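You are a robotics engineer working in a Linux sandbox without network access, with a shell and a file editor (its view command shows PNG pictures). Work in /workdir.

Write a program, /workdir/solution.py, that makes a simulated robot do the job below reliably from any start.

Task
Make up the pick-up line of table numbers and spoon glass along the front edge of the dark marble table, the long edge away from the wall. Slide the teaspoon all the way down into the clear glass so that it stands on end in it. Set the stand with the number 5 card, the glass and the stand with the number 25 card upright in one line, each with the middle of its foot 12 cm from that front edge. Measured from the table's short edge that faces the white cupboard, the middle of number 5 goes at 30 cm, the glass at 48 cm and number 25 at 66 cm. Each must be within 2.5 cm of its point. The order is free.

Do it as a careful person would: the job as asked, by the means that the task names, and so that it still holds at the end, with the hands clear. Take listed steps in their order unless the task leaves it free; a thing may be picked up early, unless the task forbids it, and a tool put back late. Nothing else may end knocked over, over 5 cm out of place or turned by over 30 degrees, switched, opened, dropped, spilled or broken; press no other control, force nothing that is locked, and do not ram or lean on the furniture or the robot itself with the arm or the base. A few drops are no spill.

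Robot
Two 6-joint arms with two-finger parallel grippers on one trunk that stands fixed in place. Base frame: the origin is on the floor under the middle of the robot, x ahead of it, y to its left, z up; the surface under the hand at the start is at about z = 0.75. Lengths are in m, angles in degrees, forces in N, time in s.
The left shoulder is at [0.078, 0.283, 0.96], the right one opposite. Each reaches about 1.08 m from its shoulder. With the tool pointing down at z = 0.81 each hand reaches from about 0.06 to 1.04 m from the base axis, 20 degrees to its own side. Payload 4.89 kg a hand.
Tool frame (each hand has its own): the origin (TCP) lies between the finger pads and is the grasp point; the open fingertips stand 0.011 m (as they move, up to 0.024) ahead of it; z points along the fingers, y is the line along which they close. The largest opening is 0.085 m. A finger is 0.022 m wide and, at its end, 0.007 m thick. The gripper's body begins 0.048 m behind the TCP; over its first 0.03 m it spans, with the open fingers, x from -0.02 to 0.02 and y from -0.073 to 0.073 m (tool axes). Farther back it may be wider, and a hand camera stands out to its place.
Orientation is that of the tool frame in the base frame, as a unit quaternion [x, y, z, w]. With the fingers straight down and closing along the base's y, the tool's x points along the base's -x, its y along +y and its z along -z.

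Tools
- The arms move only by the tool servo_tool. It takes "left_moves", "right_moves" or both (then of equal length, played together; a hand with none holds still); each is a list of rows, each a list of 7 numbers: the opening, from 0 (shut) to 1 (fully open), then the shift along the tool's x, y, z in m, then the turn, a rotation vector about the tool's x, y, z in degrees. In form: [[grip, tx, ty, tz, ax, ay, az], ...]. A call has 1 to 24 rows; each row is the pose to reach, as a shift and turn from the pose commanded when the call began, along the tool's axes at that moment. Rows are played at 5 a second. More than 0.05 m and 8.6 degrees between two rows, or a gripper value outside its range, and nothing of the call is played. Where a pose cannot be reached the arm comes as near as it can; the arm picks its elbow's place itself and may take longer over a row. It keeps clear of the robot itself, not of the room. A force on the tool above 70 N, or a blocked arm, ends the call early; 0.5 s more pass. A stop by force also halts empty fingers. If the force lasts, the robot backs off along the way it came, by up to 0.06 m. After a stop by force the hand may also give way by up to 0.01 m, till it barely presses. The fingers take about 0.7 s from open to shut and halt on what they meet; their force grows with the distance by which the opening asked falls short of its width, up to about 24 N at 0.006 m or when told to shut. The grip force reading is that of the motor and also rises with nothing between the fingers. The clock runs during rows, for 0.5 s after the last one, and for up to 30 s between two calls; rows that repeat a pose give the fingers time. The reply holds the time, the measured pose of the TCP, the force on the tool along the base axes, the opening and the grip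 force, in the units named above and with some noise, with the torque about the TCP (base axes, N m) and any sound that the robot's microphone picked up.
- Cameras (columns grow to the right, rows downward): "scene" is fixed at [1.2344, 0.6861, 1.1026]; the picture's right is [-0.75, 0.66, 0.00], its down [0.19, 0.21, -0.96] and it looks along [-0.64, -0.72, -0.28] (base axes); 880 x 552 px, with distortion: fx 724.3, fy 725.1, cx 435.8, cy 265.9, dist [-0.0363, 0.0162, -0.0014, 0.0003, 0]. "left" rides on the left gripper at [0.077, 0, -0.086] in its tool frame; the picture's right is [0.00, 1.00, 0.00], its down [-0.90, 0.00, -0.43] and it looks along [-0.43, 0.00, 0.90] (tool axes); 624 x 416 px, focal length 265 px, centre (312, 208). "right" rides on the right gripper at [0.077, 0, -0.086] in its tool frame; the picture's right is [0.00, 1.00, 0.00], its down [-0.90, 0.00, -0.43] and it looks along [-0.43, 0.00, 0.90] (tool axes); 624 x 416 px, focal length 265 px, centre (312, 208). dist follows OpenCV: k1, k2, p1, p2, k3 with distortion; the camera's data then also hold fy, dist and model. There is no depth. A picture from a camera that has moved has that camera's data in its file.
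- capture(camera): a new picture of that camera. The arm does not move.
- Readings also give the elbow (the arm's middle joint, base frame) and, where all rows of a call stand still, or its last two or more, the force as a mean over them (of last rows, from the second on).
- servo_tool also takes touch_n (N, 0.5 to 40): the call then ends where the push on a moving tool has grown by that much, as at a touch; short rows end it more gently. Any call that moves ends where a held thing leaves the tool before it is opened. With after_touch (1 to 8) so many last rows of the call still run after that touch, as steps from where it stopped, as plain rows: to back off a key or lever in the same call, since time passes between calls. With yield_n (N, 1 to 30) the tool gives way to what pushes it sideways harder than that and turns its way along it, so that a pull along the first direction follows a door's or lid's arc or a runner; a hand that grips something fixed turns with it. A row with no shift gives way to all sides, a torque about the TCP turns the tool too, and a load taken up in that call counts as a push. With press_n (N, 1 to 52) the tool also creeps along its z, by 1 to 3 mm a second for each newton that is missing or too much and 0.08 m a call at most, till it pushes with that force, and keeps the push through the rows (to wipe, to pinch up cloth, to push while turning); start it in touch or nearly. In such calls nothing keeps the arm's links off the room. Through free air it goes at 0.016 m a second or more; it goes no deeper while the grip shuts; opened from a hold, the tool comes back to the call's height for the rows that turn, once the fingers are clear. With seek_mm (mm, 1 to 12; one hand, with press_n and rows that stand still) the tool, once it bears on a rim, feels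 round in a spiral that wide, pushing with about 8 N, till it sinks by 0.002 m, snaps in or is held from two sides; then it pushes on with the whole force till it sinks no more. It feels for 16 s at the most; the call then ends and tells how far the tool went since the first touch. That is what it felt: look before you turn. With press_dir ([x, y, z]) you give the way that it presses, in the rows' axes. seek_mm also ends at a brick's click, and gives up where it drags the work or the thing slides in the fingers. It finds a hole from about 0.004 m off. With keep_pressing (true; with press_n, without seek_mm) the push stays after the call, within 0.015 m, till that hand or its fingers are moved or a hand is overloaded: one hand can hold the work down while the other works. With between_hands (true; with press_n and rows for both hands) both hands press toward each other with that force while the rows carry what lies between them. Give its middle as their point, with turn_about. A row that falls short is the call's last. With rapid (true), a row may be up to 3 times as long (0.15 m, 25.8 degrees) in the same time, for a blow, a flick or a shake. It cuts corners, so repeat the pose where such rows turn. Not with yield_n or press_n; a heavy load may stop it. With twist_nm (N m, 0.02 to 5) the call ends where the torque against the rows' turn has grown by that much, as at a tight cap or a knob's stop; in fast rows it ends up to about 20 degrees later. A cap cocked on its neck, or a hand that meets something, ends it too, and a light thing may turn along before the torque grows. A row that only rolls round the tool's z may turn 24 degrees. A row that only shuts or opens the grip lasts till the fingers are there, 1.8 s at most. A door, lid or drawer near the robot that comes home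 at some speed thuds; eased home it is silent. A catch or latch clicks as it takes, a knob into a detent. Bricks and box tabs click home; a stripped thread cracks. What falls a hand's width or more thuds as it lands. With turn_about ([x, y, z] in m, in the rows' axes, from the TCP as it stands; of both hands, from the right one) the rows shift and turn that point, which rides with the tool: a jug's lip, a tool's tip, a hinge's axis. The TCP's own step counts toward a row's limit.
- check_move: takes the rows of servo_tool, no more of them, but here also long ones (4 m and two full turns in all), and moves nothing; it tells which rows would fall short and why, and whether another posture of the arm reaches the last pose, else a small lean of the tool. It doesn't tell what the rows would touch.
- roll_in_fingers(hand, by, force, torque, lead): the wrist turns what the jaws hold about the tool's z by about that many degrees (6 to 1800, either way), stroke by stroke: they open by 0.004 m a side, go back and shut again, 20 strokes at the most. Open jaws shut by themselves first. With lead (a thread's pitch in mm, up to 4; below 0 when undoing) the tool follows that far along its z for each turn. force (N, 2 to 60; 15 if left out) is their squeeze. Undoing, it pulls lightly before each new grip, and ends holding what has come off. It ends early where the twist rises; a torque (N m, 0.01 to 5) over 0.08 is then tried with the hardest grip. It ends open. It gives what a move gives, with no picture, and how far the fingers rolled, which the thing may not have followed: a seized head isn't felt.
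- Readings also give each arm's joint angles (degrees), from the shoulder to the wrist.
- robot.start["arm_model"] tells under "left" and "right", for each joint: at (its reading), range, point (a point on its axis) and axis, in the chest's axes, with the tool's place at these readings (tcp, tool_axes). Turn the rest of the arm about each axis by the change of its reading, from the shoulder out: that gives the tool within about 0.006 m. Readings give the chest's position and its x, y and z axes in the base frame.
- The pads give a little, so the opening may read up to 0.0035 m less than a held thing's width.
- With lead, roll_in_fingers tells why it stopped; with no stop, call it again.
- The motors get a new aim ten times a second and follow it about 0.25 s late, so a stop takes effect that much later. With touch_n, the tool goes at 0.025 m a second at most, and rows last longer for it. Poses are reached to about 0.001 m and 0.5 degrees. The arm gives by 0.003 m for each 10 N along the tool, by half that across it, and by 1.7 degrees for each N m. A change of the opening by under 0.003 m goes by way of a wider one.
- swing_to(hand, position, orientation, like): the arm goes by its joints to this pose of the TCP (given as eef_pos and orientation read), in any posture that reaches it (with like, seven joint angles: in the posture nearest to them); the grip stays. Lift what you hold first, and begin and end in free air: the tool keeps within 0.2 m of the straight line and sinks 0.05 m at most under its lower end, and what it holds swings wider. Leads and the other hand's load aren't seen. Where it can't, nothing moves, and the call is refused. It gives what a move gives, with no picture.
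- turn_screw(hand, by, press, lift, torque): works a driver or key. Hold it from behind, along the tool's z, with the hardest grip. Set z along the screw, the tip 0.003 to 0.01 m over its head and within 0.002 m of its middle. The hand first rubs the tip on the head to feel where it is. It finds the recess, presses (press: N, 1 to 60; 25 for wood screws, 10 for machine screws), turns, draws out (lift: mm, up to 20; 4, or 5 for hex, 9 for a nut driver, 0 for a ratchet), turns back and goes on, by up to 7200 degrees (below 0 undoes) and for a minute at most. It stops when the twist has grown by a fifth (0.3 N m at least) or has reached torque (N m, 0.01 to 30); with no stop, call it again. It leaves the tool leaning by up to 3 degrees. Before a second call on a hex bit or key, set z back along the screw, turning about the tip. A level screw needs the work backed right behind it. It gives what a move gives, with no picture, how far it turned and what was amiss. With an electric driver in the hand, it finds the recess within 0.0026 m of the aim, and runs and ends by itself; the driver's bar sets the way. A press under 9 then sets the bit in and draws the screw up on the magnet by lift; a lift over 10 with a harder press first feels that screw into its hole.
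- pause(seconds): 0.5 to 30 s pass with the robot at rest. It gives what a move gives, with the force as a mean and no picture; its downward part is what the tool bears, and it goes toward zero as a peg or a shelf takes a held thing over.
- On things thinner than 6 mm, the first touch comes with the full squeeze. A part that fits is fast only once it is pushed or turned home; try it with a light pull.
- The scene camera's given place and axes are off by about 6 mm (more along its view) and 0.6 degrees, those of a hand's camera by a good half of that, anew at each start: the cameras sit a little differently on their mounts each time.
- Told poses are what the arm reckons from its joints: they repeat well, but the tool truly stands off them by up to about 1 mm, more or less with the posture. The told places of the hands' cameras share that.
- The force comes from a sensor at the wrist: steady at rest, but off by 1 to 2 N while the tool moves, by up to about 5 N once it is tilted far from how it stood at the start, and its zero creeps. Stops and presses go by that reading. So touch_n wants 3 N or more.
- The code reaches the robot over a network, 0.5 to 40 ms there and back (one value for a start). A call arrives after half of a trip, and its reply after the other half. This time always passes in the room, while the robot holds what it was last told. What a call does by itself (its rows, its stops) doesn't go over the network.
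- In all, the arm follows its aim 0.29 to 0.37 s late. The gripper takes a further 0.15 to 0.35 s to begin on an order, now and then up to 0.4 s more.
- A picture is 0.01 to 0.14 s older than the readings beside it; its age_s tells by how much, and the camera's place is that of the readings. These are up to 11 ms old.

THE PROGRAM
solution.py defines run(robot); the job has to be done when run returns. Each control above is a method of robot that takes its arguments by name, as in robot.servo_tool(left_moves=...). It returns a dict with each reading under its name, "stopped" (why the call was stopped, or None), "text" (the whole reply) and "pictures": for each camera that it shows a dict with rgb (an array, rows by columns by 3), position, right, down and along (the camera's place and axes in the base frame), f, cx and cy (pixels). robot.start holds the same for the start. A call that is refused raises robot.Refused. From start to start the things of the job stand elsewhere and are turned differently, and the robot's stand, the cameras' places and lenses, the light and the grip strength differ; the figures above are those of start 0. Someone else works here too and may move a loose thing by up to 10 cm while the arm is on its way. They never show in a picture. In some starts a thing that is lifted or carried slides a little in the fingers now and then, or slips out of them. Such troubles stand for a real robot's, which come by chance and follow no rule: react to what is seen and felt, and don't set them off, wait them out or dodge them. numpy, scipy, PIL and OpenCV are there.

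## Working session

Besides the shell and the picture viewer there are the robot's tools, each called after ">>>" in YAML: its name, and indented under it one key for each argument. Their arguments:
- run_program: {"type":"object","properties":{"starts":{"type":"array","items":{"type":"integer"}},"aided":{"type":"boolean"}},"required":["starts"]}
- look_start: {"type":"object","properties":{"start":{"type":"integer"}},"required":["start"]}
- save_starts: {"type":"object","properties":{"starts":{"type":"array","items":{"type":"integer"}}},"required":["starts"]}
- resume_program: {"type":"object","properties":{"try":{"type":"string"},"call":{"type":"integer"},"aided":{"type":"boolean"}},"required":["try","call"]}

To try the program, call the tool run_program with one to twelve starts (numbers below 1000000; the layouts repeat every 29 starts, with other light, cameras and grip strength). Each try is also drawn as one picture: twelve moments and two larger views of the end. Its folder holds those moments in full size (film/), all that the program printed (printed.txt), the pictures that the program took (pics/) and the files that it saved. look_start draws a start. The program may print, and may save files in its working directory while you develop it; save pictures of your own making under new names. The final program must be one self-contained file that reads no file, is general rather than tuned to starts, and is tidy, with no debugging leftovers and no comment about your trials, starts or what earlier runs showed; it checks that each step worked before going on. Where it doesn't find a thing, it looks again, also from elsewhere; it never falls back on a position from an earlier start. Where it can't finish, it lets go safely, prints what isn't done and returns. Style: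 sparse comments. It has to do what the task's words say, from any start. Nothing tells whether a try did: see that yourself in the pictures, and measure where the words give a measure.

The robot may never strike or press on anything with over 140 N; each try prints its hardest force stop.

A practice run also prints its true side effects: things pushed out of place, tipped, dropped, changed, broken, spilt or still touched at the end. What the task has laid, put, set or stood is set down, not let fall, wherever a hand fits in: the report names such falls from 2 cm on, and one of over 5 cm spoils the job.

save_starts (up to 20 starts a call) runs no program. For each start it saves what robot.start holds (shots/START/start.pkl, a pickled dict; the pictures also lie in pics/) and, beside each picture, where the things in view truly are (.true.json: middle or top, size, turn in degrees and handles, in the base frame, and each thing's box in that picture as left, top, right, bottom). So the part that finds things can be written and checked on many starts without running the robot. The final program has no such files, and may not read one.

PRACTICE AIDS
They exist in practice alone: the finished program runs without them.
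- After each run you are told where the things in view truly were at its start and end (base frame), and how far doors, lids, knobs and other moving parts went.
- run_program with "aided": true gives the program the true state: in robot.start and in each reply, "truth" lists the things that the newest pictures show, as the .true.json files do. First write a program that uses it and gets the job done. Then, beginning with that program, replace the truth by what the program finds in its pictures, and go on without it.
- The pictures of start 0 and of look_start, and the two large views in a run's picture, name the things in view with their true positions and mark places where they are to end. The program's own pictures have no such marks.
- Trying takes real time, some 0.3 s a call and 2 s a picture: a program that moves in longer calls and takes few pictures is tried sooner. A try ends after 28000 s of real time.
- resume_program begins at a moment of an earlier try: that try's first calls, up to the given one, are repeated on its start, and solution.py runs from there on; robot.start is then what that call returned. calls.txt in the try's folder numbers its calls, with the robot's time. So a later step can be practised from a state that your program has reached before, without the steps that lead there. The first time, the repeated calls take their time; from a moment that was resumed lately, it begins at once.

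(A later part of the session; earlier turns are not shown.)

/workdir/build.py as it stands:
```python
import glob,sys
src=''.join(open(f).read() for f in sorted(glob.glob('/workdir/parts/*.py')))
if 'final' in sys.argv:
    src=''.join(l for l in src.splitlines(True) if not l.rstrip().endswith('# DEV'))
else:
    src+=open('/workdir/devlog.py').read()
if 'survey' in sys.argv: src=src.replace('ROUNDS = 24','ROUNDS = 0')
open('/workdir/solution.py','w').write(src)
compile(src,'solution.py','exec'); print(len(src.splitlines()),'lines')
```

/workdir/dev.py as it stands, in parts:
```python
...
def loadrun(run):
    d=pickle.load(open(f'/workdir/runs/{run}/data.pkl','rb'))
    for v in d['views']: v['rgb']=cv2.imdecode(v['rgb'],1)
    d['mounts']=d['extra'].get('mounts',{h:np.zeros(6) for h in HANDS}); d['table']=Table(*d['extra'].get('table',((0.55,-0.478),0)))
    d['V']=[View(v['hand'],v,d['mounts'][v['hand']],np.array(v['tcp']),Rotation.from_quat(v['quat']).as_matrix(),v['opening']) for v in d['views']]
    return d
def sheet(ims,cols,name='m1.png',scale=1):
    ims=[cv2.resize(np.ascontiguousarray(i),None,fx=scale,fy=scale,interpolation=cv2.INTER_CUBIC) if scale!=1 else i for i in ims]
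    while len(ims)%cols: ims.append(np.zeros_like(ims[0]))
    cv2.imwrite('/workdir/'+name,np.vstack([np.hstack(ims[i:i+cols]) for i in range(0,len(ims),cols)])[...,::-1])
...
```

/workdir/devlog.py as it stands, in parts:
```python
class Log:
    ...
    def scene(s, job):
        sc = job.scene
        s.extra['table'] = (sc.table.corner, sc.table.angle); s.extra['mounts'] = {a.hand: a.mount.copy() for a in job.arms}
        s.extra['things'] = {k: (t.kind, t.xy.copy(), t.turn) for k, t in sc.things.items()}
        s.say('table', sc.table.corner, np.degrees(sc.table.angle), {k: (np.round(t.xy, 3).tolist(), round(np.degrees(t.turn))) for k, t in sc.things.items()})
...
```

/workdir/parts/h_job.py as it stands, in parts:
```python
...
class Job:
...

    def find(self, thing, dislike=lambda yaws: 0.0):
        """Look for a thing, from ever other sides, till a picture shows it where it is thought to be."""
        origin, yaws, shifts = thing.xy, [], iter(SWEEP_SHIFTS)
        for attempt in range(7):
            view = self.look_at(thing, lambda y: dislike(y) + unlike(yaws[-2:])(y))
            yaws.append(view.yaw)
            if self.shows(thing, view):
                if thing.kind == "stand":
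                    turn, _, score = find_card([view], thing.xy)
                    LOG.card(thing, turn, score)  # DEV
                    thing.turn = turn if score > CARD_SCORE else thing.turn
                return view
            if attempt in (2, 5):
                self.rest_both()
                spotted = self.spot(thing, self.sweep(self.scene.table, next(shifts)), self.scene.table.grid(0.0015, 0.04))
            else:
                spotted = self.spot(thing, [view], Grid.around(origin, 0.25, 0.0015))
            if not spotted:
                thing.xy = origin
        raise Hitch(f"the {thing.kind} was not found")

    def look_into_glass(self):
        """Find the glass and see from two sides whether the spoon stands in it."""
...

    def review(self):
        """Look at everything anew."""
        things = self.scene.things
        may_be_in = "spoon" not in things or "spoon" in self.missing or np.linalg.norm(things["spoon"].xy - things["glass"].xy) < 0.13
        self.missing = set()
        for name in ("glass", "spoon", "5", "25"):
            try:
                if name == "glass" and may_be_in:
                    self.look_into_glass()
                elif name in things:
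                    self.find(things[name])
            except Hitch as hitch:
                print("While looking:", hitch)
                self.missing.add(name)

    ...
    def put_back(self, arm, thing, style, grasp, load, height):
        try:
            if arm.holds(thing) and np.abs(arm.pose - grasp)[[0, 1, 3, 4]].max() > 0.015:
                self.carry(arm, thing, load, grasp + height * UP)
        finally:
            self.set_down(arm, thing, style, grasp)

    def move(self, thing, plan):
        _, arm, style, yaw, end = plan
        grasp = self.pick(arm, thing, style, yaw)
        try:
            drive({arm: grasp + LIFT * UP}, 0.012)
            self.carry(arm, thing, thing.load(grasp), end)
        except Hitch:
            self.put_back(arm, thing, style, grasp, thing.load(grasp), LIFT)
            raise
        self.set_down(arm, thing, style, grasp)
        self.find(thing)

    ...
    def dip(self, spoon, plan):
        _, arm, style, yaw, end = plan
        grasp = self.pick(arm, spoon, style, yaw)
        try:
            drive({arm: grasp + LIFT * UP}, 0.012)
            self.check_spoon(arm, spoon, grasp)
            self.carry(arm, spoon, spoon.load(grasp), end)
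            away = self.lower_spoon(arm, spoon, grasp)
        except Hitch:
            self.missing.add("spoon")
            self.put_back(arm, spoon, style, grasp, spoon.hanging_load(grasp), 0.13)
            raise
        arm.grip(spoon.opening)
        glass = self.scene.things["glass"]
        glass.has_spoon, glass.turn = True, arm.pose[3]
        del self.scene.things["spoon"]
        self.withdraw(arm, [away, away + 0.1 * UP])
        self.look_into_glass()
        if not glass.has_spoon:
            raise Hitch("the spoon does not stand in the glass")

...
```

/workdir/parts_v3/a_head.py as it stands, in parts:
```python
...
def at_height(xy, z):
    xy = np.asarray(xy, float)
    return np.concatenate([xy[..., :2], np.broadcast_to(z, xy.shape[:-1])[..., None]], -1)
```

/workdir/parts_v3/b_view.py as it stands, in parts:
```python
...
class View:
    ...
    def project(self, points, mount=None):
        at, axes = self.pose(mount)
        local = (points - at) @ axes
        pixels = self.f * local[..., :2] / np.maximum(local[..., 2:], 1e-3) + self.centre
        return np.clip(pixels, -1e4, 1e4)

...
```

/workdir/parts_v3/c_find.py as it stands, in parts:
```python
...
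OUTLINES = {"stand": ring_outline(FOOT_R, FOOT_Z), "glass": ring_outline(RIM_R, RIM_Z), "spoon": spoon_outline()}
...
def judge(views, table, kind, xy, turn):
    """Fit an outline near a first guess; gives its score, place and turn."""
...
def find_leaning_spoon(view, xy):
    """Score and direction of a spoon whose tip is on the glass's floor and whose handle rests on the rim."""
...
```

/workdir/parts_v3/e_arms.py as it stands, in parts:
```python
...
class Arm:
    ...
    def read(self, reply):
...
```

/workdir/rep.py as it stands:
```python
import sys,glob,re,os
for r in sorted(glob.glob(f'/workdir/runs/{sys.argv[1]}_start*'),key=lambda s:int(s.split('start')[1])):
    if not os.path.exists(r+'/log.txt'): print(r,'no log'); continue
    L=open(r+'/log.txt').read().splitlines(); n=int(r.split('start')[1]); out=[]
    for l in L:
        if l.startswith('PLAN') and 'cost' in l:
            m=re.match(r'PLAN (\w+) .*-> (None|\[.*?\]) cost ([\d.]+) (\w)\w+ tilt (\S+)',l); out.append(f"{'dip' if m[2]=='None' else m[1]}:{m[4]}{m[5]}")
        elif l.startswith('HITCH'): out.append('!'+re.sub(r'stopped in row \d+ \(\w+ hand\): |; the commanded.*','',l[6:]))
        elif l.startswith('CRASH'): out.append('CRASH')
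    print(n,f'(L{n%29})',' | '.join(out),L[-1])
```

```bash
cd /workdir; cat > t37.py <<'EOF'
from dev import *
np.set_printoptions(precision=4)
ims=[]
for run,ids,true in (('027_start121',(20,31),(0.670,-0.051)),('027_start114',(27,),(0.619,-0.099))):
    d=loadrun(run)
    for i in ids:
        v=d['V'][i]; im=v.rgb.copy() if hasattr(v,'rgb') else d['views'][i]['rgb'].copy()
        sc,xy,_=judge([v],d['table'],'glass',np.array(true),0)
        print(run,i,sc,xy,xy-true,find_leaning_spoon(v,xy))
        p=v.project(OUTLINES['glass'][0]+at_height(xy,0.0)); c=p.mean(0).astype(int)
        im=np.ascontiguousarray(d['views'][i]['rgb']); crop=cv2.resize(im[max(c[1]-65,0):max(c[1]-65,0)+130,c[0]-65:c[0]+65],None,fx=3,fy=3,interpolation=cv2.INTER_CUBIC)
        for q in p[::3]: cv2.circle(crop,tuple(((q-[c[0]-65,max(c[1]-65,0)]+0.5)*3).astype(int)),1,(255,0,0),-1)
        ims.append(crop)
sheet(ims,3)
EOF
python t37.py; grep -n "glass shows" runs/027_start121/log.txt
```

```text
027_start121 20 0.4246603850143702 [ 0.6675 -0.0525] [-0.0025 -0.0015] (np.float64(0.18577792593644457), np.float64(5.870306286700948))
027_start121 31 0.4128750113444117 [ 0.6718 -0.051 ] [0.0018 0.    ] (np.float64(0.23746104975496296), np.float64(5.665773361501515))
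027_start114 27 0.4696077931215448 [ 0.617  -0.0997] [-0.002  -0.0007] (np.float64(0.10896126829516427), np.float64(2.667900463031381))
41: found glass shows  [0.39 off 1.3]
44: found glass shows  [0.54 off 2.3]
47: found glass shows  [0.59 off 1.8]
62: found glass shows  [0.42 off 2.3]
86: found glass shows  [0.43 off 5.0]
146: found glass shows  [0.41 off 4.6]
191: found glass shows  [0.30 off 3.3]
195: found glass shows  [0.32 off 1.3]
199: found glass shows  [0.31 off 0.9]
255: found glass shows  [0.41 off 3.8]
259: found glass shows  [0.47 off 2.1]
```

View /workdir/m1.png

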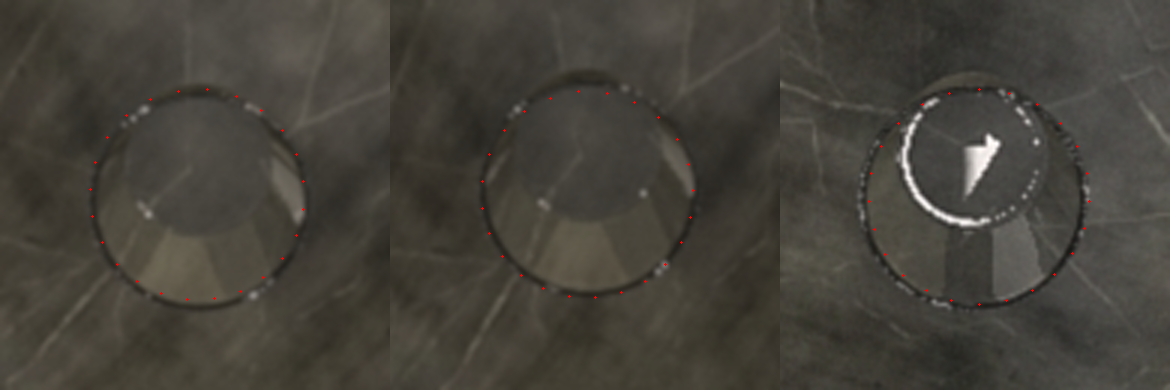

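```bash
cd /workdir; python - <<'EOF'
def sub(path, old, new):
    s = open(path).read()
    assert s.count(old) == 1, (path, old, s.count(old))
    open(path, "w").write(s.replace(old, new))
H = "parts/h_job.py"
sub(H, '''    def find(self, thing, dislike=lambda yaws: 0.0):''', '''    def find(self, thing, dislike=lambda yaws: 0.0, attempts=7):''')
sub(H, '''        for attempt in range(7):
''', '''        for attempt in range(attempts):
''')
sub(H, '''    def review(self):
        """Look at everything anew."""
        things = self.scene.things
        may_be_in = "spoon" not in things or "spoon" in self.missing or np.linalg.norm(things["spoon"].xy - things["glass"].xy) < 0.13
        self.missing = set()
        for name in ("glass", "spoon", "5", "25"):
            try:
                if name == "glass" and may_be_in:
                    self.look_into_glass()
''', '''    def spoon_lies_about(self):
        """Whether a short search finds the spoon lying on the table."""
        try:
            return "spoon" in self.scene.things and self.find(self.scene.things["spoon"], attempts=2) is not None
        except Hitch:
            return False

    def review(self):
        """Look at everything anew."""
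        things, self.missing = self.scene.things, set()
        lying = self.spoon_lies_about()
        for name in ("glass", "5", "25") if lying else ("glass", "spoon", "5", "25"):
            try:
                if name == "glass" and not lying:
                    self.look_into_glass()
''')
sub(H, '''            self.missing.add("spoon")
            self.put_back(''', '''            self.put_back(''')
EOF
python build.py; cat parts/b_view.py
```

```text
1720 lines


# ---------------------------------------------------------------- pictures

def blur(image, sigma):
    return cv2.GaussianBlur(image, (0, 0), sigma)


def blur_within(image, valid, sigma):
    weight = valid.astype(np.float32)
    return blur(image * weight, sigma) / np.maximum(blur(weight, sigma), 1e-3)


def clear_of_fingers(shape, opening):
    half = [(0, 365), (25, 338), (60, 318), (105, 312), (140, 292), (160, 266), (198, 238), (222, 234),
            (234, 245), (234, 292), (212, 340), (212, 377), (245, 364)]
    rows, cols = shape
    outline = [(0, rows)] + half + [(cols - x, y) for x, y in half[::-1]] + [(cols, rows)]
    mask = np.ones(shape, np.float32)
    cv2.fillPoly(mask, [np.array(outline)], 0.0)
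    if opening < MAX_OPENING - 0.004:
        mask[215:, 170:cols - 170] = 0
        mask[270:] = 0
    return mask


class Grid:
    """Square cells on a level plane; rows run along the base's x, columns along its y."""

    def __init__(self, low, high, step):
        self.low, self.step = np.array(low, float), step
        self.shape = tuple(np.ceil((np.array(high) - self.low) / step).astype(int) + 1)
        self.xy = self.low + step * np.stack(np.indices(self.shape), -1)

    @classmethod
    def around(cls, xy, reach, step):
        return cls(np.asarray(xy)[:2] - reach, np.asarray(xy)[:2] + reach, step)

    def cell(self, xy):
        return (np.asarray(xy)[..., :2] - self.low) / self.step


class View:
    """One picture of a hand camera; `mount` is that camera's shared (shift, turn) correction."""

    def __init__(self, hand, picture, mount, tcp, tool_axes, opening):
        self.hand, self.mount, self.tcp, self.tool_axes = hand, mount, tcp, tool_axes
        self.yaw = np.arctan2(-tool_axes[0, 1], tool_axes[1, 1])
        self.rgb = np.log(np.asarray(picture["rgb"], np.float32) + 8)
        self.light = self.rgb.mean(2)
        self.told_at = np.array(picture["position"], float)
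        self.told_axes = Rotation.from_matrix(np.array([picture[k] for k in ("right", "down", "along")]).T).as_matrix()
        self.f, self.centre = picture["f"], np.array([picture["cx"], picture["cy"]]) - 0.5
        self.mask = clear_of_fingers(self.light.shape, opening)
        self.field = self.plain = None

    def marble(self, table):
        """Which pixels have the dark marble's tone (veins and thin things included)."""
        if self.plain is None:
            rgb = blur(self.rgb, 1.2)
            pixels = np.stack(np.indices(self.light.shape)[::-1], -1)[::4, ::4]
            top = table.covers(self.on_plane(pixels, TABLE_Z), 0.01) & (self.mask[::4, ::4] > 0.5)
            tones = rgb[::4, ::4][top] if top.sum() > 50 else rgb.reshape(-1, 3)
            tones = tones[tones.mean(1) < np.percentile(tones.mean(1), 25) + 0.45]
            off = rgb - np.median(tones, 0)
            tint = np.abs(off - off.mean(2, keepdims=True)).max(2)
            other = (off.mean(2) > 0.36) | (off.mean(2) < -0.8) | (tint > 0.13)
            other = cv2.morphologyEx(other.astype(np.uint8), cv2.MORPH_OPEN, np.ones((5, 5), np.uint8))
            self.plain = 1 - cv2.morphologyEx(other, cv2.MORPH_CLOSE, np.ones((7, 7), np.uint8)).astype(np.float32)
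        return self.plain

    def edges(self):
        if self.field is None:
            field = edge_field(self.light, self.mask > 0.5, 0.9)
            self.field = blur(np.dstack([field.real, field.imag]), 0.7)
        return self.field

    def pose(self, mount=None):
        mount = self.mount if mount is None else mount
        return self.told_at + self.told_axes @ mount[:3], self.told_axes @ Rotation.from_rotvec(mount[3:]).as_matrix()

    def project(self, points, mount=None):
        at, axes = self.pose(mount)
        local = (points - at) @ axes
        pixels = self.f * local[..., :2] / np.maximum(local[..., 2:], 1e-3) + self.centre
        return np.clip(pixels, -1e4, 1e4)

    def on_plane(self, pixels, z, mount=None):
        at, axes = self.pose(mount)
        rays = at_height((pixels - self.centre) / self.f, 1.0) @ axes.T
        return (at + rays * ((z - at[2]) / np.minimum(rays[..., 2:], -1e-3)))[..., :2]

    def sample(self, points, image=None):
        """Image values at a 2-d array of points, and which of them the camera sees."""
        pixels = self.project(points).astype(np.float32)
        image = self.light if image is None else image
        values = cv2.remap(image, pixels, None, cv2.INTER_LINEAR, borderMode=cv2.BORDER_REPLICATE)
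        return values, cv2.remap(self.mask, pixels, None, cv2.INTER_LINEAR) > 0.99

    def flat(self, grid, z, image=None):
        return self.sample(at_height(grid.xy, z), image)

    def pixel_size(self, points):
        at, axes = self.pose()
        offset = points - at
        steepness = np.abs(offset[..., 2]) / np.linalg.norm(offset, axis=-1)
        return np.abs(offset @ axes[:, 2]) / self.f / np.sqrt(np.maximum(steepness, 0.4)) + 1e-6


class Table:
    """The front corner by the cupboard, with u running into the table and v along its front edge."""

    def __init__(self, corner, angle):
        self.corner, self.angle = np.array(corner, float), angle
        self.axes = np.array([unit(angle), unit(angle + np.pi / 2)])

    def xy(self, u, v):
        return self.corner + np.stack(np.broadcast_arrays(u, v), -1) @ self.axes

    def uv(self, xy):
        return (np.asarray(xy)[..., :2] - self.corner) @ self.axes.T

    def covers(self, xy, margin=0.0):
        uv = self.uv(xy)
        return np.all((uv > margin) & (uv < np.array([TABLE_DEPTH, TABLE_LENGTH]) - margin), -1)

    def grid(self, step, margin=0.0):
        corners = self.xy(np.array([0, 0, 1, 1]) * TABLE_DEPTH, np.array([0, 1, 0, 1]) * TABLE_LENGTH)
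        return Grid(corners.min(0) - margin, corners.max(0) + margin, step)


def edge_strength(views, origin, angle, across, along, width):
    """How much darker it gets along `angle`, for each offset in `across` and each place in `along`."""
    points = origin + across[:, None, None] * unit(angle) + along[None, :, None] * unit(angle + np.pi / 2)
    n = max(1, int(round(width / (across[1] - across[0]))))
    kernel = np.r_[np.ones(n), 0, -np.ones(n)][:, None].astype(np.float32) / n
    total, count = 0.0, 0.0
    for view in views:
        light, seen = view.sample(at_height(points, TABLE_Z))
        seen = ndimage.minimum_filter1d(seen, 2 * n + 1, axis=0, mode="constant")
        total = total + np.clip(cv2.filter2D(light, -1, kernel), -0.2, 0.9) * seen
        count = count + seen
    return total / np.maximum(count, 1)


def fit_edge(views, origin, angle, along):
    """Offset and turn of the light-to-dark edge that runs near a given line."""
    across = np.arange(-0.026, 0.0261, 0.001)
    strength = ndimage.uniform_filter1d(edge_strength(views, origin, angle, across, along, 0.003), 3, axis=1)
    good = strength.max(0) > 0.15
    if good.sum() < 0.4 * len(along):
        return None
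    offsets, places = across[strength.argmax(0)][good], along[good]
    fit = least_squares(lambda p: p[0] + p[1] * places - offsets, [np.median(offsets), 0.0], loss="cauchy", f_scale=0.001)
    if np.mean(np.abs(fit.fun) < 0.003) < 0.6:
        return None
    return fit.x[0], -np.arctan(fit.x[1])


def find_table(views):
    across, along = np.arange(0.15, 0.9, 0.003), np.arange(-0.6, 0.6, 0.01)
    best = (0.0,)
    for angle in np.radians(np.arange(-15, 15.1, 0.75)):
        score = np.minimum(edge_strength(views, np.zeros(2), angle, across, along, 0.009), 0.4).mean(1)
        best = max(best, (score.max(), angle, across[score.argmax()]))
    if best[0] < 0.12:
        return None
    angle, on_edge = best[1], best[2] * unit(best[1])
    across = np.arange(-0.95, 0.1, 0.003)
    side = edge_strength(views, on_edge, angle + np.pi / 2, across, -np.arange(0.008, 0.12, 0.004), 0.009)
    front = np.minimum(edge_strength(views, on_edge, angle, np.arange(-7, 8) * 0.003, across, 0.009)[5:10].max(0), 0.4)
    begins = np.convolve(front, np.r_[np.ones(30), 0, -np.ones(30)] / 30, "same")
    score = np.minimum(side, 0.4).mean(1) + 0.5 * begins
    if score.max() < 0.2:
        return None
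    return Table(on_edge + across[score.argmax()] * unit(angle + np.pi / 2), angle)


def refine_table(views, table):
    # Only from above the top does its outline hide the frame beneath it.
    views = [v for v in views if np.all(table.uv(v.told_at) > 0.005)]
    if not views:
        return None
    front = fit_edge(views, table.corner, table.angle, np.arange(0.03, 0.95, 0.005))
    if front is None:
        return None
    table = Table(table.xy(front[0], 0.0), table.angle + front[1])
    side = fit_edge(views, table.corner, table.angle + np.pi / 2, -np.arange(0.01, 0.22, 0.003))
    if side is None:
        return None
    return Table(table.xy(0.0, side[0] + np.tan(side[1]) * LINE_DEPTH), table.angle)


def finger_marks(views):
    """The inner edges of the open fingertips, and the picture columns in which they show."""
    view, light = views[0], np.median([v.light for v in views], 0)
    offsets = np.arange(-20, 20.1, 0.25)
    marks, columns = [], []
    for side in (-1, 1):
        edge = np.array([[x, side * MAX_OPENING / 2, 0.011] for x in np.linspace(-0.003, 0.007, 11)])
        edge = view.tcp + edge @ view.tool_axes.T
        pixels = view.project(edge)
        profile = ndimage.map_coordinates(light, np.broadcast_arrays(pixels[:, 1:], pixels[:, :1] + offsets), order=1)
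        slope = -side * ndimage.gaussian_filter1d(profile.mean(0), 4, order=1)
        marks.append(edge[5])
        columns.append(pixels[5, 0] + offsets[slope.argmax()])
    return view, np.array(marks), np.array(columns)


def calibrate(views, table, mounts):
    """Correct the cameras' mounts so that the marble's pattern falls on the same place in all views."""
    grid, half, search = table.grid(0.0015), 16, 9
    on_table = table.covers(grid.xy, 0.004)
    maps = []
    for view in views:
        light, seen = view.flat(grid, TABLE_Z)
        seen &= on_table & (view.pixel_size(at_height(grid.xy, TABLE_Z)) < 0.0026)
        if seen.any():
            seen &= ~ndimage.maximum_filter(np.abs(blur(light, 3) - np.median(light[seen])) > 0.45, 7)
        pattern = blur_within(light, seen, 1.2) - blur_within(light, seen, 5)
        maps.append((pattern, ndimage.minimum_filter(seen, 2 * (half + search // 2) + 1, mode="constant")))
    pairs = []
    for a, b in itertools.combinations(range(len(views)), 2):
        both = maps[a][1] & maps[b][1]
        edge = half + search
        cells = np.argwhere(both[edge:-edge:30, edge:-edge:30]) * 30 + edge
        found = []
        for i, j in cells:
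            match = cv2.matchTemplate(maps[b][0][i - edge:i + edge + 1, j - edge:j + edge + 1],
                                      maps[a][0][i - half:i + half + 1, j - half:j + half + 1], cv2.TM_CCOEFF_NORMED)
            peak = np.unravel_index(match.argmax(), match.shape)
            if match[peak] > 0.7 and 0 < min(peak) and max(peak) < 2 * search:
                found.append((grid.xy[i, j], grid.xy[i, j] + (fine_peak(match, peak) - search) * grid.step))
        if found:
            found = at_height(np.array(found), TABLE_Z)
            pairs.append((views[a], views[a].project(found[:, 0]), views[b], views[b].project(found[:, 1])))
    if sum(len(p[1]) for p in pairs) < 40:
        return False
    spread = np.tile([0.0025, 0.0025, 0.0045] + [0.005] * 3, 2)

    def misfit(x, fingers):
        trial = dict(zip(HANDS, (x * spread).reshape(2, 6)))
        gaps = [(a.on_plane(pa, TABLE_Z, trial[a.hand]) - b.on_plane(pb, TABLE_Z, trial[b.hand])).ravel() / 0.0012
                for a, pa, b, pb in pairs]
        gaps += [(v.project(marks, trial[v.hand])[:, 0] - columns) / 0.15 for v, marks, columns in fingers]
        return np.concatenate([soften(np.concatenate(gaps[:len(pairs)]))] + gaps[len(pairs):] + [x])

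    x = np.concatenate([mounts[h] for h in HANDS]) / spread
    for with_fingers in (False, True):
        fingers = [finger_marks([v for v in views if v.hand == h]) for h in HANDS] if with_fingers else []
        fingers = [(v, marks, cols) for v, marks, cols in fingers if np.abs(v.project(marks)[:, 0] - cols).max() < 9]
        x = least_squares(misfit, x, args=(fingers,)).x
        for hand, mount in zip(HANDS, (x * spread).reshape(2, 6)):
            mounts[hand][:] = mount
    return True


def soften(errors):
    return errors / (1 + (2 * errors) ** 2) ** 0.25


def fine_peak(score, peak):
    cell = np.array(peak, float)
    for axis, step in enumerate(np.eye(2, dtype=int)):
        if 0 < peak[axis] < score.shape[axis] - 1:
            before, here, after = (score[tuple(np.array(peak) + k * step)] for k in (-1, 0, 1))
            cell[axis] += np.clip(0.5 * (before - after) / min(before - 2 * here + after, -1e-9), -0.5, 0.5)
    return cell
```

```bash
cd /workdir; python - <<'EOF'
s=open('parts/b_view.py').read()
a=s.index('def calibrate'); b=s.index('def soften')
s=s[:a]+s[a:b].replace('search','slack')+s[b:]
open('parts/b_view.py','w').write(s)
EOF
grep -n "slack" parts/b_view.py; python build.py; python -c "import ast;ast.parse(open('solution.py').read())"; python -m pyflakes --version 2>&1 | head -1
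```

```text
212:    grid, half, slack = table.grid(0.0015), 16, 9
221:        maps.append((pattern, ndimage.minimum_filter(seen, 2 * (half + slack // 2) + 1, mode="constant")))
225:        edge = half + slack
232:            if match[peak] > 0.7 and 0 < min(peak) and max(peak) < 2 * slack:
233:                found.append((grid.xy[i, j], grid.xy[i, j] + (fine_peak(match, peak) - slack) * grid.step))
1720 lines
python3.13: No module named pyflakes
```

>>> run_program:
  starts: [124,125,126,127,128,141,199,228,231,260]

```text
start 124: the program ran to its end; ended at 298 s after 148 calls; force stops 0; side effects: none; picture: runs/028_start124/film.png
truly, at the start (base frame, m): teaspoon middle [0.82, 0.349, 0.757], turned -103.0 degrees; tumbler middle [0.91, 0.021, 0.796], turned -28.0 degrees; table number middle [0.914, 0.228, 0.855], turned 163.0 degrees; table number middle [0.713, -0.343, 0.855], turned -32.0 degrees
truly, at the end (base frame, m): teaspoon middle [0.683, -0.047, 0.817], turned -170.0 degrees; glass top [0.671, -0.051, 0.762], turned -4.0 degrees; tumbler middle [0.671, -0.051, 0.796], turned -4.0 degrees; dark marble table top [0.901, 0.074, 0.75], turned -90.0 degrees; table number middle [0.67, 0.128, 0.855], turned 143.0 degrees; table number middle [0.671, -0.23, 0.855], turned -31.0 degrees
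Looking again: stopped in row 10 (left hand): the held thing left the tool; the commanded pose is now the measured one
Done.

start 125: the program ran to its end; ended at 236 s after 117 calls; force stops 0; side effects: none; picture: runs/028_start125/film.png
truly, at the start (base frame, m): teaspoon middle [0.849, 0.168, 0.757], turned -158.0 degrees; glass top [0.732, 0.058, 0.762], turned 166.0 degrees; tumbler middle [0.732, 0.058, 0.796], turned 166.0 degrees; dark marble table top [0.851, 0.124, 0.75], turned -90.0 degrees; table number middle [0.623, 0.453, 0.855], turned 180.0 degrees; table number middle [0.651, -0.277, 0.855], turned 17.0 degrees; open paper napkin middle [0.89, -0.33, 0.751], its own corners [[0.793, -0.218, 0.75], [0.778, -0.427, 0.75], [0.987, -0.442, 0.75], [1.002, -0.233, 0.75]], 100% lying open; standing paper napkin middle [0.899, -0.09, 0.84], its own corners [[0.898, -0.058, 0.79], [0.903, -0.122, 0.79], [0.905, -0.132, 0.888], [0.892, -0.049, 0.888]], 8% lying open; full napkin box middle [0.9, -0.09, 0.785], turned -82.0 degrees; full napkin box base middle [0.9, -0.09, 0.757], turned -82.0 degrees
truly, at the end (base frame, m): teaspoon middle [0.632, 0.003, 0.817], turned -170.0 degrees; glass top [0.62, -0.001, 0.762], turned 166.0 degrees; tumbler middle [0.62, -0.001, 0.796], turned 166.0 degrees; dark marble table top [0.851, 0.124, 0.75], turned -90.0 degrees; table number middle [0.622, 0.183, 0.855], turned 180.0 degrees; table number middle [0.621, -0.179, 0.855], turned 17.0 degrees
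truly, parts that move: spray bottle trigger turns from 0 (shut) to 20 (open) degrees: -0 at the start, -0 to -0 on the way, -0 at the end
Done.

start 126: the program ran to its end; ended at 270 s after 139 calls; force stops 0; side effects: none; picture: runs/028_start126/film.png
truly, at the start (base frame, m): teaspoon middle [0.725, 0.176, 0.757], turned -159.0 degrees; glass top [0.982, 0.309, 0.762], turned 159.0 degrees; tumbler middle [0.982, 0.309, 0.796], turned 159.0 degrees; dark marble table top [0.951, 0.124, 0.75], turned -90.0 degrees; table number middle [0.725, 0.471, 0.855], turned 95.0 degrees; table number middle [0.715, -0.335, 0.855], turned -122.0 degrees
truly, at the end (base frame, m): teaspoon middle [0.731, 0.005, 0.817], turned -163.0 degrees; glass top [0.719, 0.001, 0.762], turned 161.0 degrees; tumbler middle [0.719, 0.001, 0.796], turned 161.0 degrees; dark marble table top [0.951, 0.124, 0.75], turned -90.0 degrees; table number middle [0.721, 0.181, 0.855], turned 96.0 degrees; table number middle [0.723, -0.181, 0.855], turned -123.0 degrees
Looking again: the glass is not where it was
Done.

start 127: the program ran to its end; ended at 233 s after 119 calls; force stops 0; side effects: none; picture: runs/028_start127/film.png
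truly, at the start (base frame, m): teaspoon middle [0.819, 0.032, 0.757], turned 59.0 degrees; glass top [0.94, 0.148, 0.762], turned -87.0 degrees; tumbler middle [0.94, 0.148, 0.796], turned -87.0 degrees; dark marble table top [0.951, 0.074, 0.75], turned -90.0 degrees; table number middle [0.806, 0.297, 0.855], turned -59.0 degrees; table number middle [0.829, -0.362, 0.855], turned 63.0 degrees
truly, at the end (base frame, m): teaspoon middle [0.721, -0.064, 0.817], turned 113.0 degrees; glass top [0.719, -0.051, 0.762], turned -86.0 degrees; tumbler middle [0.719, -0.051, 0.796], turned -86.0 degrees; dark marble table top [0.951, 0.074, 0.75], turned -90.0 degrees; table number middle [0.717, 0.13, 0.855], turned -59.0 degrees; table number middle [0.718, -0.23, 0.855], turned 63.0 degrees
truly, parts that move: spray bottle trigger turns from 0 (shut) to 20 (open) degrees: -0 at the start, -0 to -0 on the way, -0 at the end
Done.

start 128: the program ran to its end; ended at 255 s after 122 calls; force stops 0; side effects: none; picture: runs/028_start128/film.png
truly, at the start (base frame, m): teaspoon middle [0.83, 0.168, 0.757], turned -48.0 degrees; glass top [0.998, 0.204, 0.762], turned -108.0 degrees; tumbler middle [0.998, 0.204, 0.796], turned -108.0 degrees; dark marble table top [0.951, 0.024, 0.75], turned -90.0 degrees; table number middle [0.824, 0.516, 0.855], turned -57.0 degrees; table number middle [0.766, -0.224, 0.855], turned -62.0 degrees
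truly, at the end (base frame, m): teaspoon middle [0.731, -0.094, 0.817], turned -168.0 degrees; glass top [0.719, -0.098, 0.762], turned -109.0 degrees; tumbler middle [0.719, -0.098, 0.796], turned -109.0 degrees; dark marble table top [0.951, 0.024, 0.75], turned -90.0 degrees; table number middle [0.721, 0.082, 0.855], turned -57.0 degrees; table number middle [0.72, -0.279, 0.855], turned -62.0 degrees
truly, parts that move: spray bottle trigger turns from 0 (shut) to 20 (open) degrees: -0 at the start, -0 to -0 on the way, -0 at the end
Done.

start 141: the program ran to its end; ended at 271 s after 125 calls; force stops 0; side effects: none; picture: runs/028_start141/film.png
truly, at the start (base frame, m): teaspoon middle [0.418, -0.058, 0.757], turned 105.0 degrees; glass top [0.834, -0.129, 0.762], turned 98.0 degrees; tumbler middle [0.834, -0.129, 0.796], turned 98.0 degrees; dark marble table top [0.651, 0.024, 0.75], turned -90.0 degrees; table number middle [0.47, 0.469, 0.855], turned -146.0 degrees; table number middle [0.482, -0.385, 0.855], turned -38.0 degrees; standing paper napkin middle [0.699, -0.19, 0.84], its own corners [[0.698, -0.158, 0.79], [0.703, -0.222, 0.79], [0.705, -0.232, 0.888], [0.692, -0.148, 0.888]], 8% lying open; full napkin box middle [0.7, -0.19, 0.785], turned -82.0 degrees; napkin box middle [0.836, 0.357, 0.78], turned -95.0 degrees; boxed napkin stack middle [0.7, -0.19, 0.772]; open paper napkin middle [0.69, -0.43, 0.751], its own corners [[0.593, -0.318, 0.75], [0.578, -0.527, 0.75], [0.787, -0.542, 0.75], [0.802, -0.333, 0.75]], 100% lying open; full napkin box base middle [0.7, -0.19, 0.757], turned -82.0 degrees; napkin box base middle [0.843, 0.5, 0.757], turned -88.0 degrees
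truly, at the end (base frame, m): teaspoon middle [0.422, -0.115, 0.817], turned 107.0 degrees; glass top [0.422, -0.102, 0.762], turned 98.0 degrees; tumbler middle [0.422, -0.102, 0.796], turned 98.0 degrees; dark marble table top [0.651, 0.024, 0.75], turned -90.0 degrees; table number middle [0.423, 0.084, 0.855], turned -176.0 degrees; table number middle [0.424, -0.276, 0.855], turned -38.0 degrees; open paper napkin middle [0.69, -0.43, 0.751], its own corners [[0.593, -0.318, 0.75], [0.578, -0.527, 0.75], [0.787, -0.542, 0.75], [0.802, -0.333, 0.75]], 100% lying open
truly, parts that move: spray bottle trigger turns from 0 (shut) to 20 (open) degrees: -0 at the start, -0 to -0 on the way, -0 at the end
Done.

start 199: the program ran to its end; ended at 321 s after 149 calls; force stops 0; side effects: none; picture: runs/028_start199/film.png
truly, at the start (base frame, m): teaspoon middle [0.418, -0.058, 0.757], turned 105.0 degrees; glass top [0.834, -0.129, 0.762], turned 98.0 degrees; tumbler middle [0.834, -0.129, 0.796], turned 98.0 degrees; dark marble table top [0.651, 0.024, 0.75], turned -90.0 degrees; table number middle [0.47, 0.469, 0.855], turned -146.0 degrees; table number middle [0.482, -0.385, 0.855], turned -38.0 degrees; standing paper napkin middle [0.699, -0.19, 0.84], its own corners [[0.698, -0.158, 0.79], [0.703, -0.222, 0.79], [0.705, -0.232, 0.888], [0.692, -0.148, 0.888]], 8% lying open; full napkin box middle [0.7, -0.19, 0.785], turned -82.0 degrees; boxed napkin stack middle [0.7, -0.19, 0.772]; open paper napkin middle [0.69, -0.43, 0.751], its own corners [[0.593, -0.318, 0.75], [0.578, -0.527, 0.75], [0.787, -0.542, 0.75], [0.802, -0.333, 0.75]], 100% lying open; full napkin box base middle [0.7, -0.19, 0.757], turned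 -82.0 degrees; sponge middle [0.91, -0.36, 0.766]; pepper shaker middle [0.93, -0.22, 0.794], turned -90.0 degrees; spray bottle middle [0.94, -0.51, 0.885], turned 110.0 degrees; salt shaker middle [0.92, -0.15, 0.794], turned -90.0 degrees; napkin box middle [0.836, 0.357, 0.78], turned -95.0 degrees
truly, at the end (base frame, m): teaspoon middle [0.414, -0.106, 0.817], turned 47.0 degrees; glass top [0.424, -0.098, 0.762], turned 38.0 degrees; tumbler middle [0.424, -0.098, 0.796], turned 38.0 degrees; dark marble table top [0.651, 0.024, 0.75], turned -90.0 degrees; table number middle [0.422, 0.084, 0.855], turned -176.0 degrees; table number middle [0.422, -0.278, 0.855], turned -38.0 degrees; open paper napkin middle [0.69, -0.43, 0.751], its own corners [[0.593, -0.318, 0.75], [0.578, -0.527, 0.75], [0.787, -0.542, 0.75], [0.802, -0.333, 0.75]], 100% lying open
truly, parts that move: spray bottle trigger turns from 0 (shut) to 20 (open) degrees: -0 at the start, -0 to -0 on the way, -0 at the end
Looking again: the spoon is not where it was
Done.

start 228: the program ran to its end; ended at 278 s after 127 calls; force stops 0; side effects: none; picture: runs/028_start228/film.png
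truly, at the start (base frame, m): teaspoon middle [0.418, -0.058, 0.757], turned 105.0 degrees; glass top [0.834, -0.129, 0.762], turned 98.0 degrees; tumbler middle [0.834, -0.129, 0.796], turned 98.0 degrees; dark marble table top [0.651, 0.024, 0.75], turned -90.0 degrees; table number middle [0.47, 0.469, 0.855], turned -146.0 degrees; table number middle [0.482, -0.385, 0.855], turned -38.0 degrees; standing paper napkin middle [0.699, -0.19, 0.84], its own corners [[0.698, -0.158, 0.79], [0.703, -0.222, 0.79], [0.705, -0.232, 0.888], [0.692, -0.148, 0.888]], 8% lying open; full napkin box middle [0.7, -0.19, 0.785], turned -82.0 degrees; full napkin box base middle [0.7, -0.19, 0.757], turned -82.0 degrees; open paper napkin middle [0.69, -0.43, 0.751], its own corners [[0.593, -0.318, 0.75], [0.578, -0.527, 0.75], [0.787, -0.542, 0.75], [0.802, -0.333, 0.75]], 100% lying open
truly, at the end (base frame, m): teaspoon middle [0.411, -0.109, 0.817], turned 53.0 degrees; glass top [0.42, -0.099, 0.762], turned 47.0 degrees; tumbler middle [0.42, -0.099, 0.796], turned 47.0 degrees; dark marble table top [0.651, 0.024, 0.75], turned -90.0 degrees; table number middle [0.42, 0.081, 0.855], turned 174.0 degrees; table number middle [0.42, -0.278, 0.855], turned -38.0 degrees; open paper napkin middle [0.69, -0.43, 0.751], its own corners [[0.593, -0.318, 0.75], [0.578, -0.527, 0.75], [0.787, -0.542, 0.75], [0.802, -0.333, 0.75]], 100% lying open
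truly, parts that move: spray bottle trigger turns from 0 (shut) to 20 (open) degrees: -0 at the start, -0 to -0 on the way, -0 at the end
Done.

start 231: the program ran to its end; ended at 311 s after 150 calls; force stops 0; side effects: none; picture: runs/028_start231/film.png
truly, at the start (base frame, m): teaspoon middle [0.798, 0.096, 0.757], turned -159.0 degrees; glass top [0.948, 0.124, 0.762], turned -138.0 degrees; tumbler middle [0.948, 0.124, 0.796], turned -138.0 degrees; dark marble table top [0.851, 0.074, 0.75], turned -90.0 degrees; table number middle [0.603, 0.353, 0.855], turned -94.0 degrees; table number middle [0.545, -0.184, 0.855], turned 124.0 degrees; standing paper napkin middle [0.899, -0.14, 0.84], its own corners [[0.898, -0.108, 0.79], [0.903, -0.172, 0.79], [0.905, -0.182, 0.888], [0.892, -0.099, 0.888]], 8% lying open; full napkin box middle [0.9, -0.14, 0.785], turned -82.0 degrees; boxed napkin stack middle [0.9, -0.14, 0.772]; full napkin box base middle [0.9, -0.14, 0.757], turned -82.0 degrees; open paper napkin middle [0.89, -0.38, 0.751], its own corners [[0.793, -0.268, 0.75], [0.778, -0.477, 0.75], [0.987, -0.492, 0.75], [1.002, -0.283, 0.75]], 100% lying open
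truly, at the end (base frame, m): teaspoon middle [0.634, -0.053, 0.817], turned 175.0 degrees; glass top [0.621, -0.05, 0.762], turned -138.0 degrees; tumbler middle [0.621, -0.05, 0.796], turned -138.0 degrees; dark marble table top [0.851, 0.074, 0.75], turned -90.0 degrees; table number middle [0.619, 0.129, 0.855], turned -94.0 degrees; table number middle [0.62, -0.23, 0.855], turned 122.0 degrees
Looking again: stopped in row 17 (left hand): the held thing left the tool; the commanded pose is now the measured one
Done.

start 260: the program ran to its end; ended at 241 s after 123 calls; force stops 0; side effects: none; picture: runs/028_start260/film.png
truly, at the start (base frame, m): teaspoon middle [0.798, 0.096, 0.757], turned -159.0 degrees; glass top [0.948, 0.124, 0.762], turned -138.0 degrees; tumbler middle [0.948, 0.124, 0.796], turned -138.0 degrees; dark marble table top [0.851, 0.074, 0.75], turned -90.0 degrees; table number middle [0.603, 0.353, 0.855], turned -94.0 degrees; table number middle [0.545, -0.184, 0.855], turned 124.0 degrees
truly, at the end (base frame, m): teaspoon middle [0.632, -0.051, 0.817], turned 175.0 degrees; glass top [0.619, -0.049, 0.762], turned -138.0 degrees; tumbler middle [0.619, -0.049, 0.796], turned -138.0 degrees; dark marble table top [0.851, 0.074, 0.75], turned -90.0 degrees; table number middle [0.621, 0.131, 0.855], turned -93.0 degrees; table number middle [0.618, -0.229, 0.855], turned 123.0 degrees
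Done.
```

```bash
cd /workdir; python rep.py 028 | cut -c1-220; grep -l LEANT runs/028*/log.txt; for s in 124 231; do echo == $s; grep -A12 "^HITCH" runs/028_start$s/log.txt | grep "found\|leaning\|PLAN" | cut -c1-110; done
python build.py final; python - <<'EOF'
import ast,re,collections
src=open('/workdir/solution.py').read(); tree=ast.parse(src)
words=collections.Counter(re.findall(r'[A-Za-z_]\w*',src))
defs=set()
for n in ast.walk(tree):
    if isinstance(n,(ast.FunctionDef,ast.ClassDef)): defs.add(n.name)
    elif isinstance(n,ast.Name) and isinstance(n.ctx,ast.Store): defs.add(n.id)
    elif isinstance(n,ast.Attribute) and isinstance(n.ctx,ast.Store): defs.add(n.attr)
    elif isinstance(n,ast.alias): defs.add(n.asname or n.name)
print('used once:',sorted(d for d in defs if words[d]<2))
for f in ast.walk(tree):
    if isinstance(f,ast.FunctionDef):
        loads={n.id for n in ast.walk(f) if isinstance(n,ast.Name) and isinstance(n.ctx,ast.Load)}
        st={n.id for n in ast.walk(f) if isinstance(n,ast.Name) and isinstance(n.ctx,ast.Store)}|{a.arg for a in f.args.args}
        un=st-loads-{'_','self'}
        if un: print(f.name,un)
attrs_l={n.attr for n in ast.walk(tree) if isinstance(n,ast.Attribute) and isinstance(n.ctx,ast.Load)}
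print('attrs never read',{n.attr for n in ast.walk(tree) if isinstance(n,ast.Attribute) and isinstance(n.ctx,ast.Store)}-attrs_l)
print(max(map(len,src.splitlines())), sum(len(l)>140 for l in src.splitlines()))
EOF
grep -n -i "LOG\b\|DEV\b\|truth\|pickle\|open(\|trial\|aided" solution.py; grep -n "#" solution.py | cut -c1-170
```

```text
124 (L8) glass:l24 | !the held thing left the tool | glass:r0 | dip:l-4 | stand:r55 | stand:l55 real 554
125 (L9) glass:r0 | dip:l-4 | stand:r55 | stand:l55 real 446
126 (L10) glass:l12 | !the glass is not where it was | glass:l24 | dip:l-4 | stand:r55 | stand:l55 real 512
127 (L11) glass:l12 | dip:l-4 | stand:r55 | stand:l55 real 445
128 (L12) glass:l24 | dip:l-4 | stand:r55 | stand:l55 real 515
141 (L25) dip:l-4 | stand:l55 | stand:l55 | glass:r0 real 518
199 (L25) dip:l-4 | !the spoon is not where it was | dip:l-4 | stand:l55 | stand:l55 | glass:l45 real 637
228 (L25) dip:l-4 | stand:l55 | stand:l55 | glass:l45 real 554
231 (L28) glass:l24 | dip:l-4 | !the held thing left the tool | dip:l-4 | stand:l55 | stand:r55 real 621
260 (L28) glass:l24 | dip:l-4 | stand:l55 | stand:r65 real 458
== 124
 found spoon shows  [0.51 off 0.2]
 found glass shows  [0.52 off 9.9]
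 found glass spot  [0.53 off 10.3] [0.35 off 221.4]
 found glass shows  [0.48 off 1.4]
== 231
 found spoon shows  [0.07 off 1.5]
 found spoon spot  [0.53 off 113.1] [0.20 off 129.5]
 found spoon shows  [0.45 off 0.8]
 found glass shows  [0.43 off 5.2]
1618 lines
used once: []
grip_point {'style'}
opening_at {'yaw'}
square_to {'grasp'}
awkwardness {'style', 'yaws'}
attrs never read set()
147 4
86:        self.rgb = np.log(np.asarray(picture["rgb"], np.float32) + 8)
279:        trial = dict(zip(HANDS, (x * spread).reshape(2, 6)))
280:        gaps = [(a.on_plane(pa, TABLE_Z, trial[a.hand]) - b.on_plane(pb, TABLE_Z, trial[b.hand])).ravel() / 0.0012
282:        gaps += [(v.project(marks, trial[v.hand])[:, 0] - columns) / 0.15 for v, marks, columns in fingers]
512:    """Log of the ink's width over its height: one tall digit is below 0, two low ones are above."""
520:    return 0.5 * np.log(spread[0, 0] / spread[1, 1])
40:# ---------------------------------------------------------------- pictures
217:    # Only from above the top does its outline hide the frame beneath it.
308:# ---------------------------------------------------------------- finding the things
422:        # Reflections draw smaller bowls inside the true one; only the true one has no edges around it.
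531:        # Seen end on, a spoon cannot be told from streaks on the glass.
600:        # The outline of something flat falls on the same place from every side.
607:# ---------------------------------------------------------------- reach and clearance
608:# A tool pose is (x, y, z, yaw, tilt): the fingers lean by `tilt` from straight down toward `yaw`
609:# and close along a level line.
714:        # Small things along the wall hardly show, so that strip is entered only at need.
814:# ---------------------------------------------------------------- the arms
892:# ---------------------------------------------------------------- the things
893:# A grasp style lists the stations of the hand's approach, each as (distance short of the thing, height, tilt).
894:# The hand looks at the thing from each station and shuts at the last.
1033:# ---------------------------------------------------------------- planning
1207:# ---------------------------------------------------------------- the job
1209:# Rows of (u, v, yaw, tilt) for the right hand and for the left.
1214:# The least clearance and the highest cost of a plan; the later pairs count only at need.
1230:    # ---- the first look around
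1279:    # ---- keeping track
1376:    # ---- handling
1527:    # ---- deciding
```

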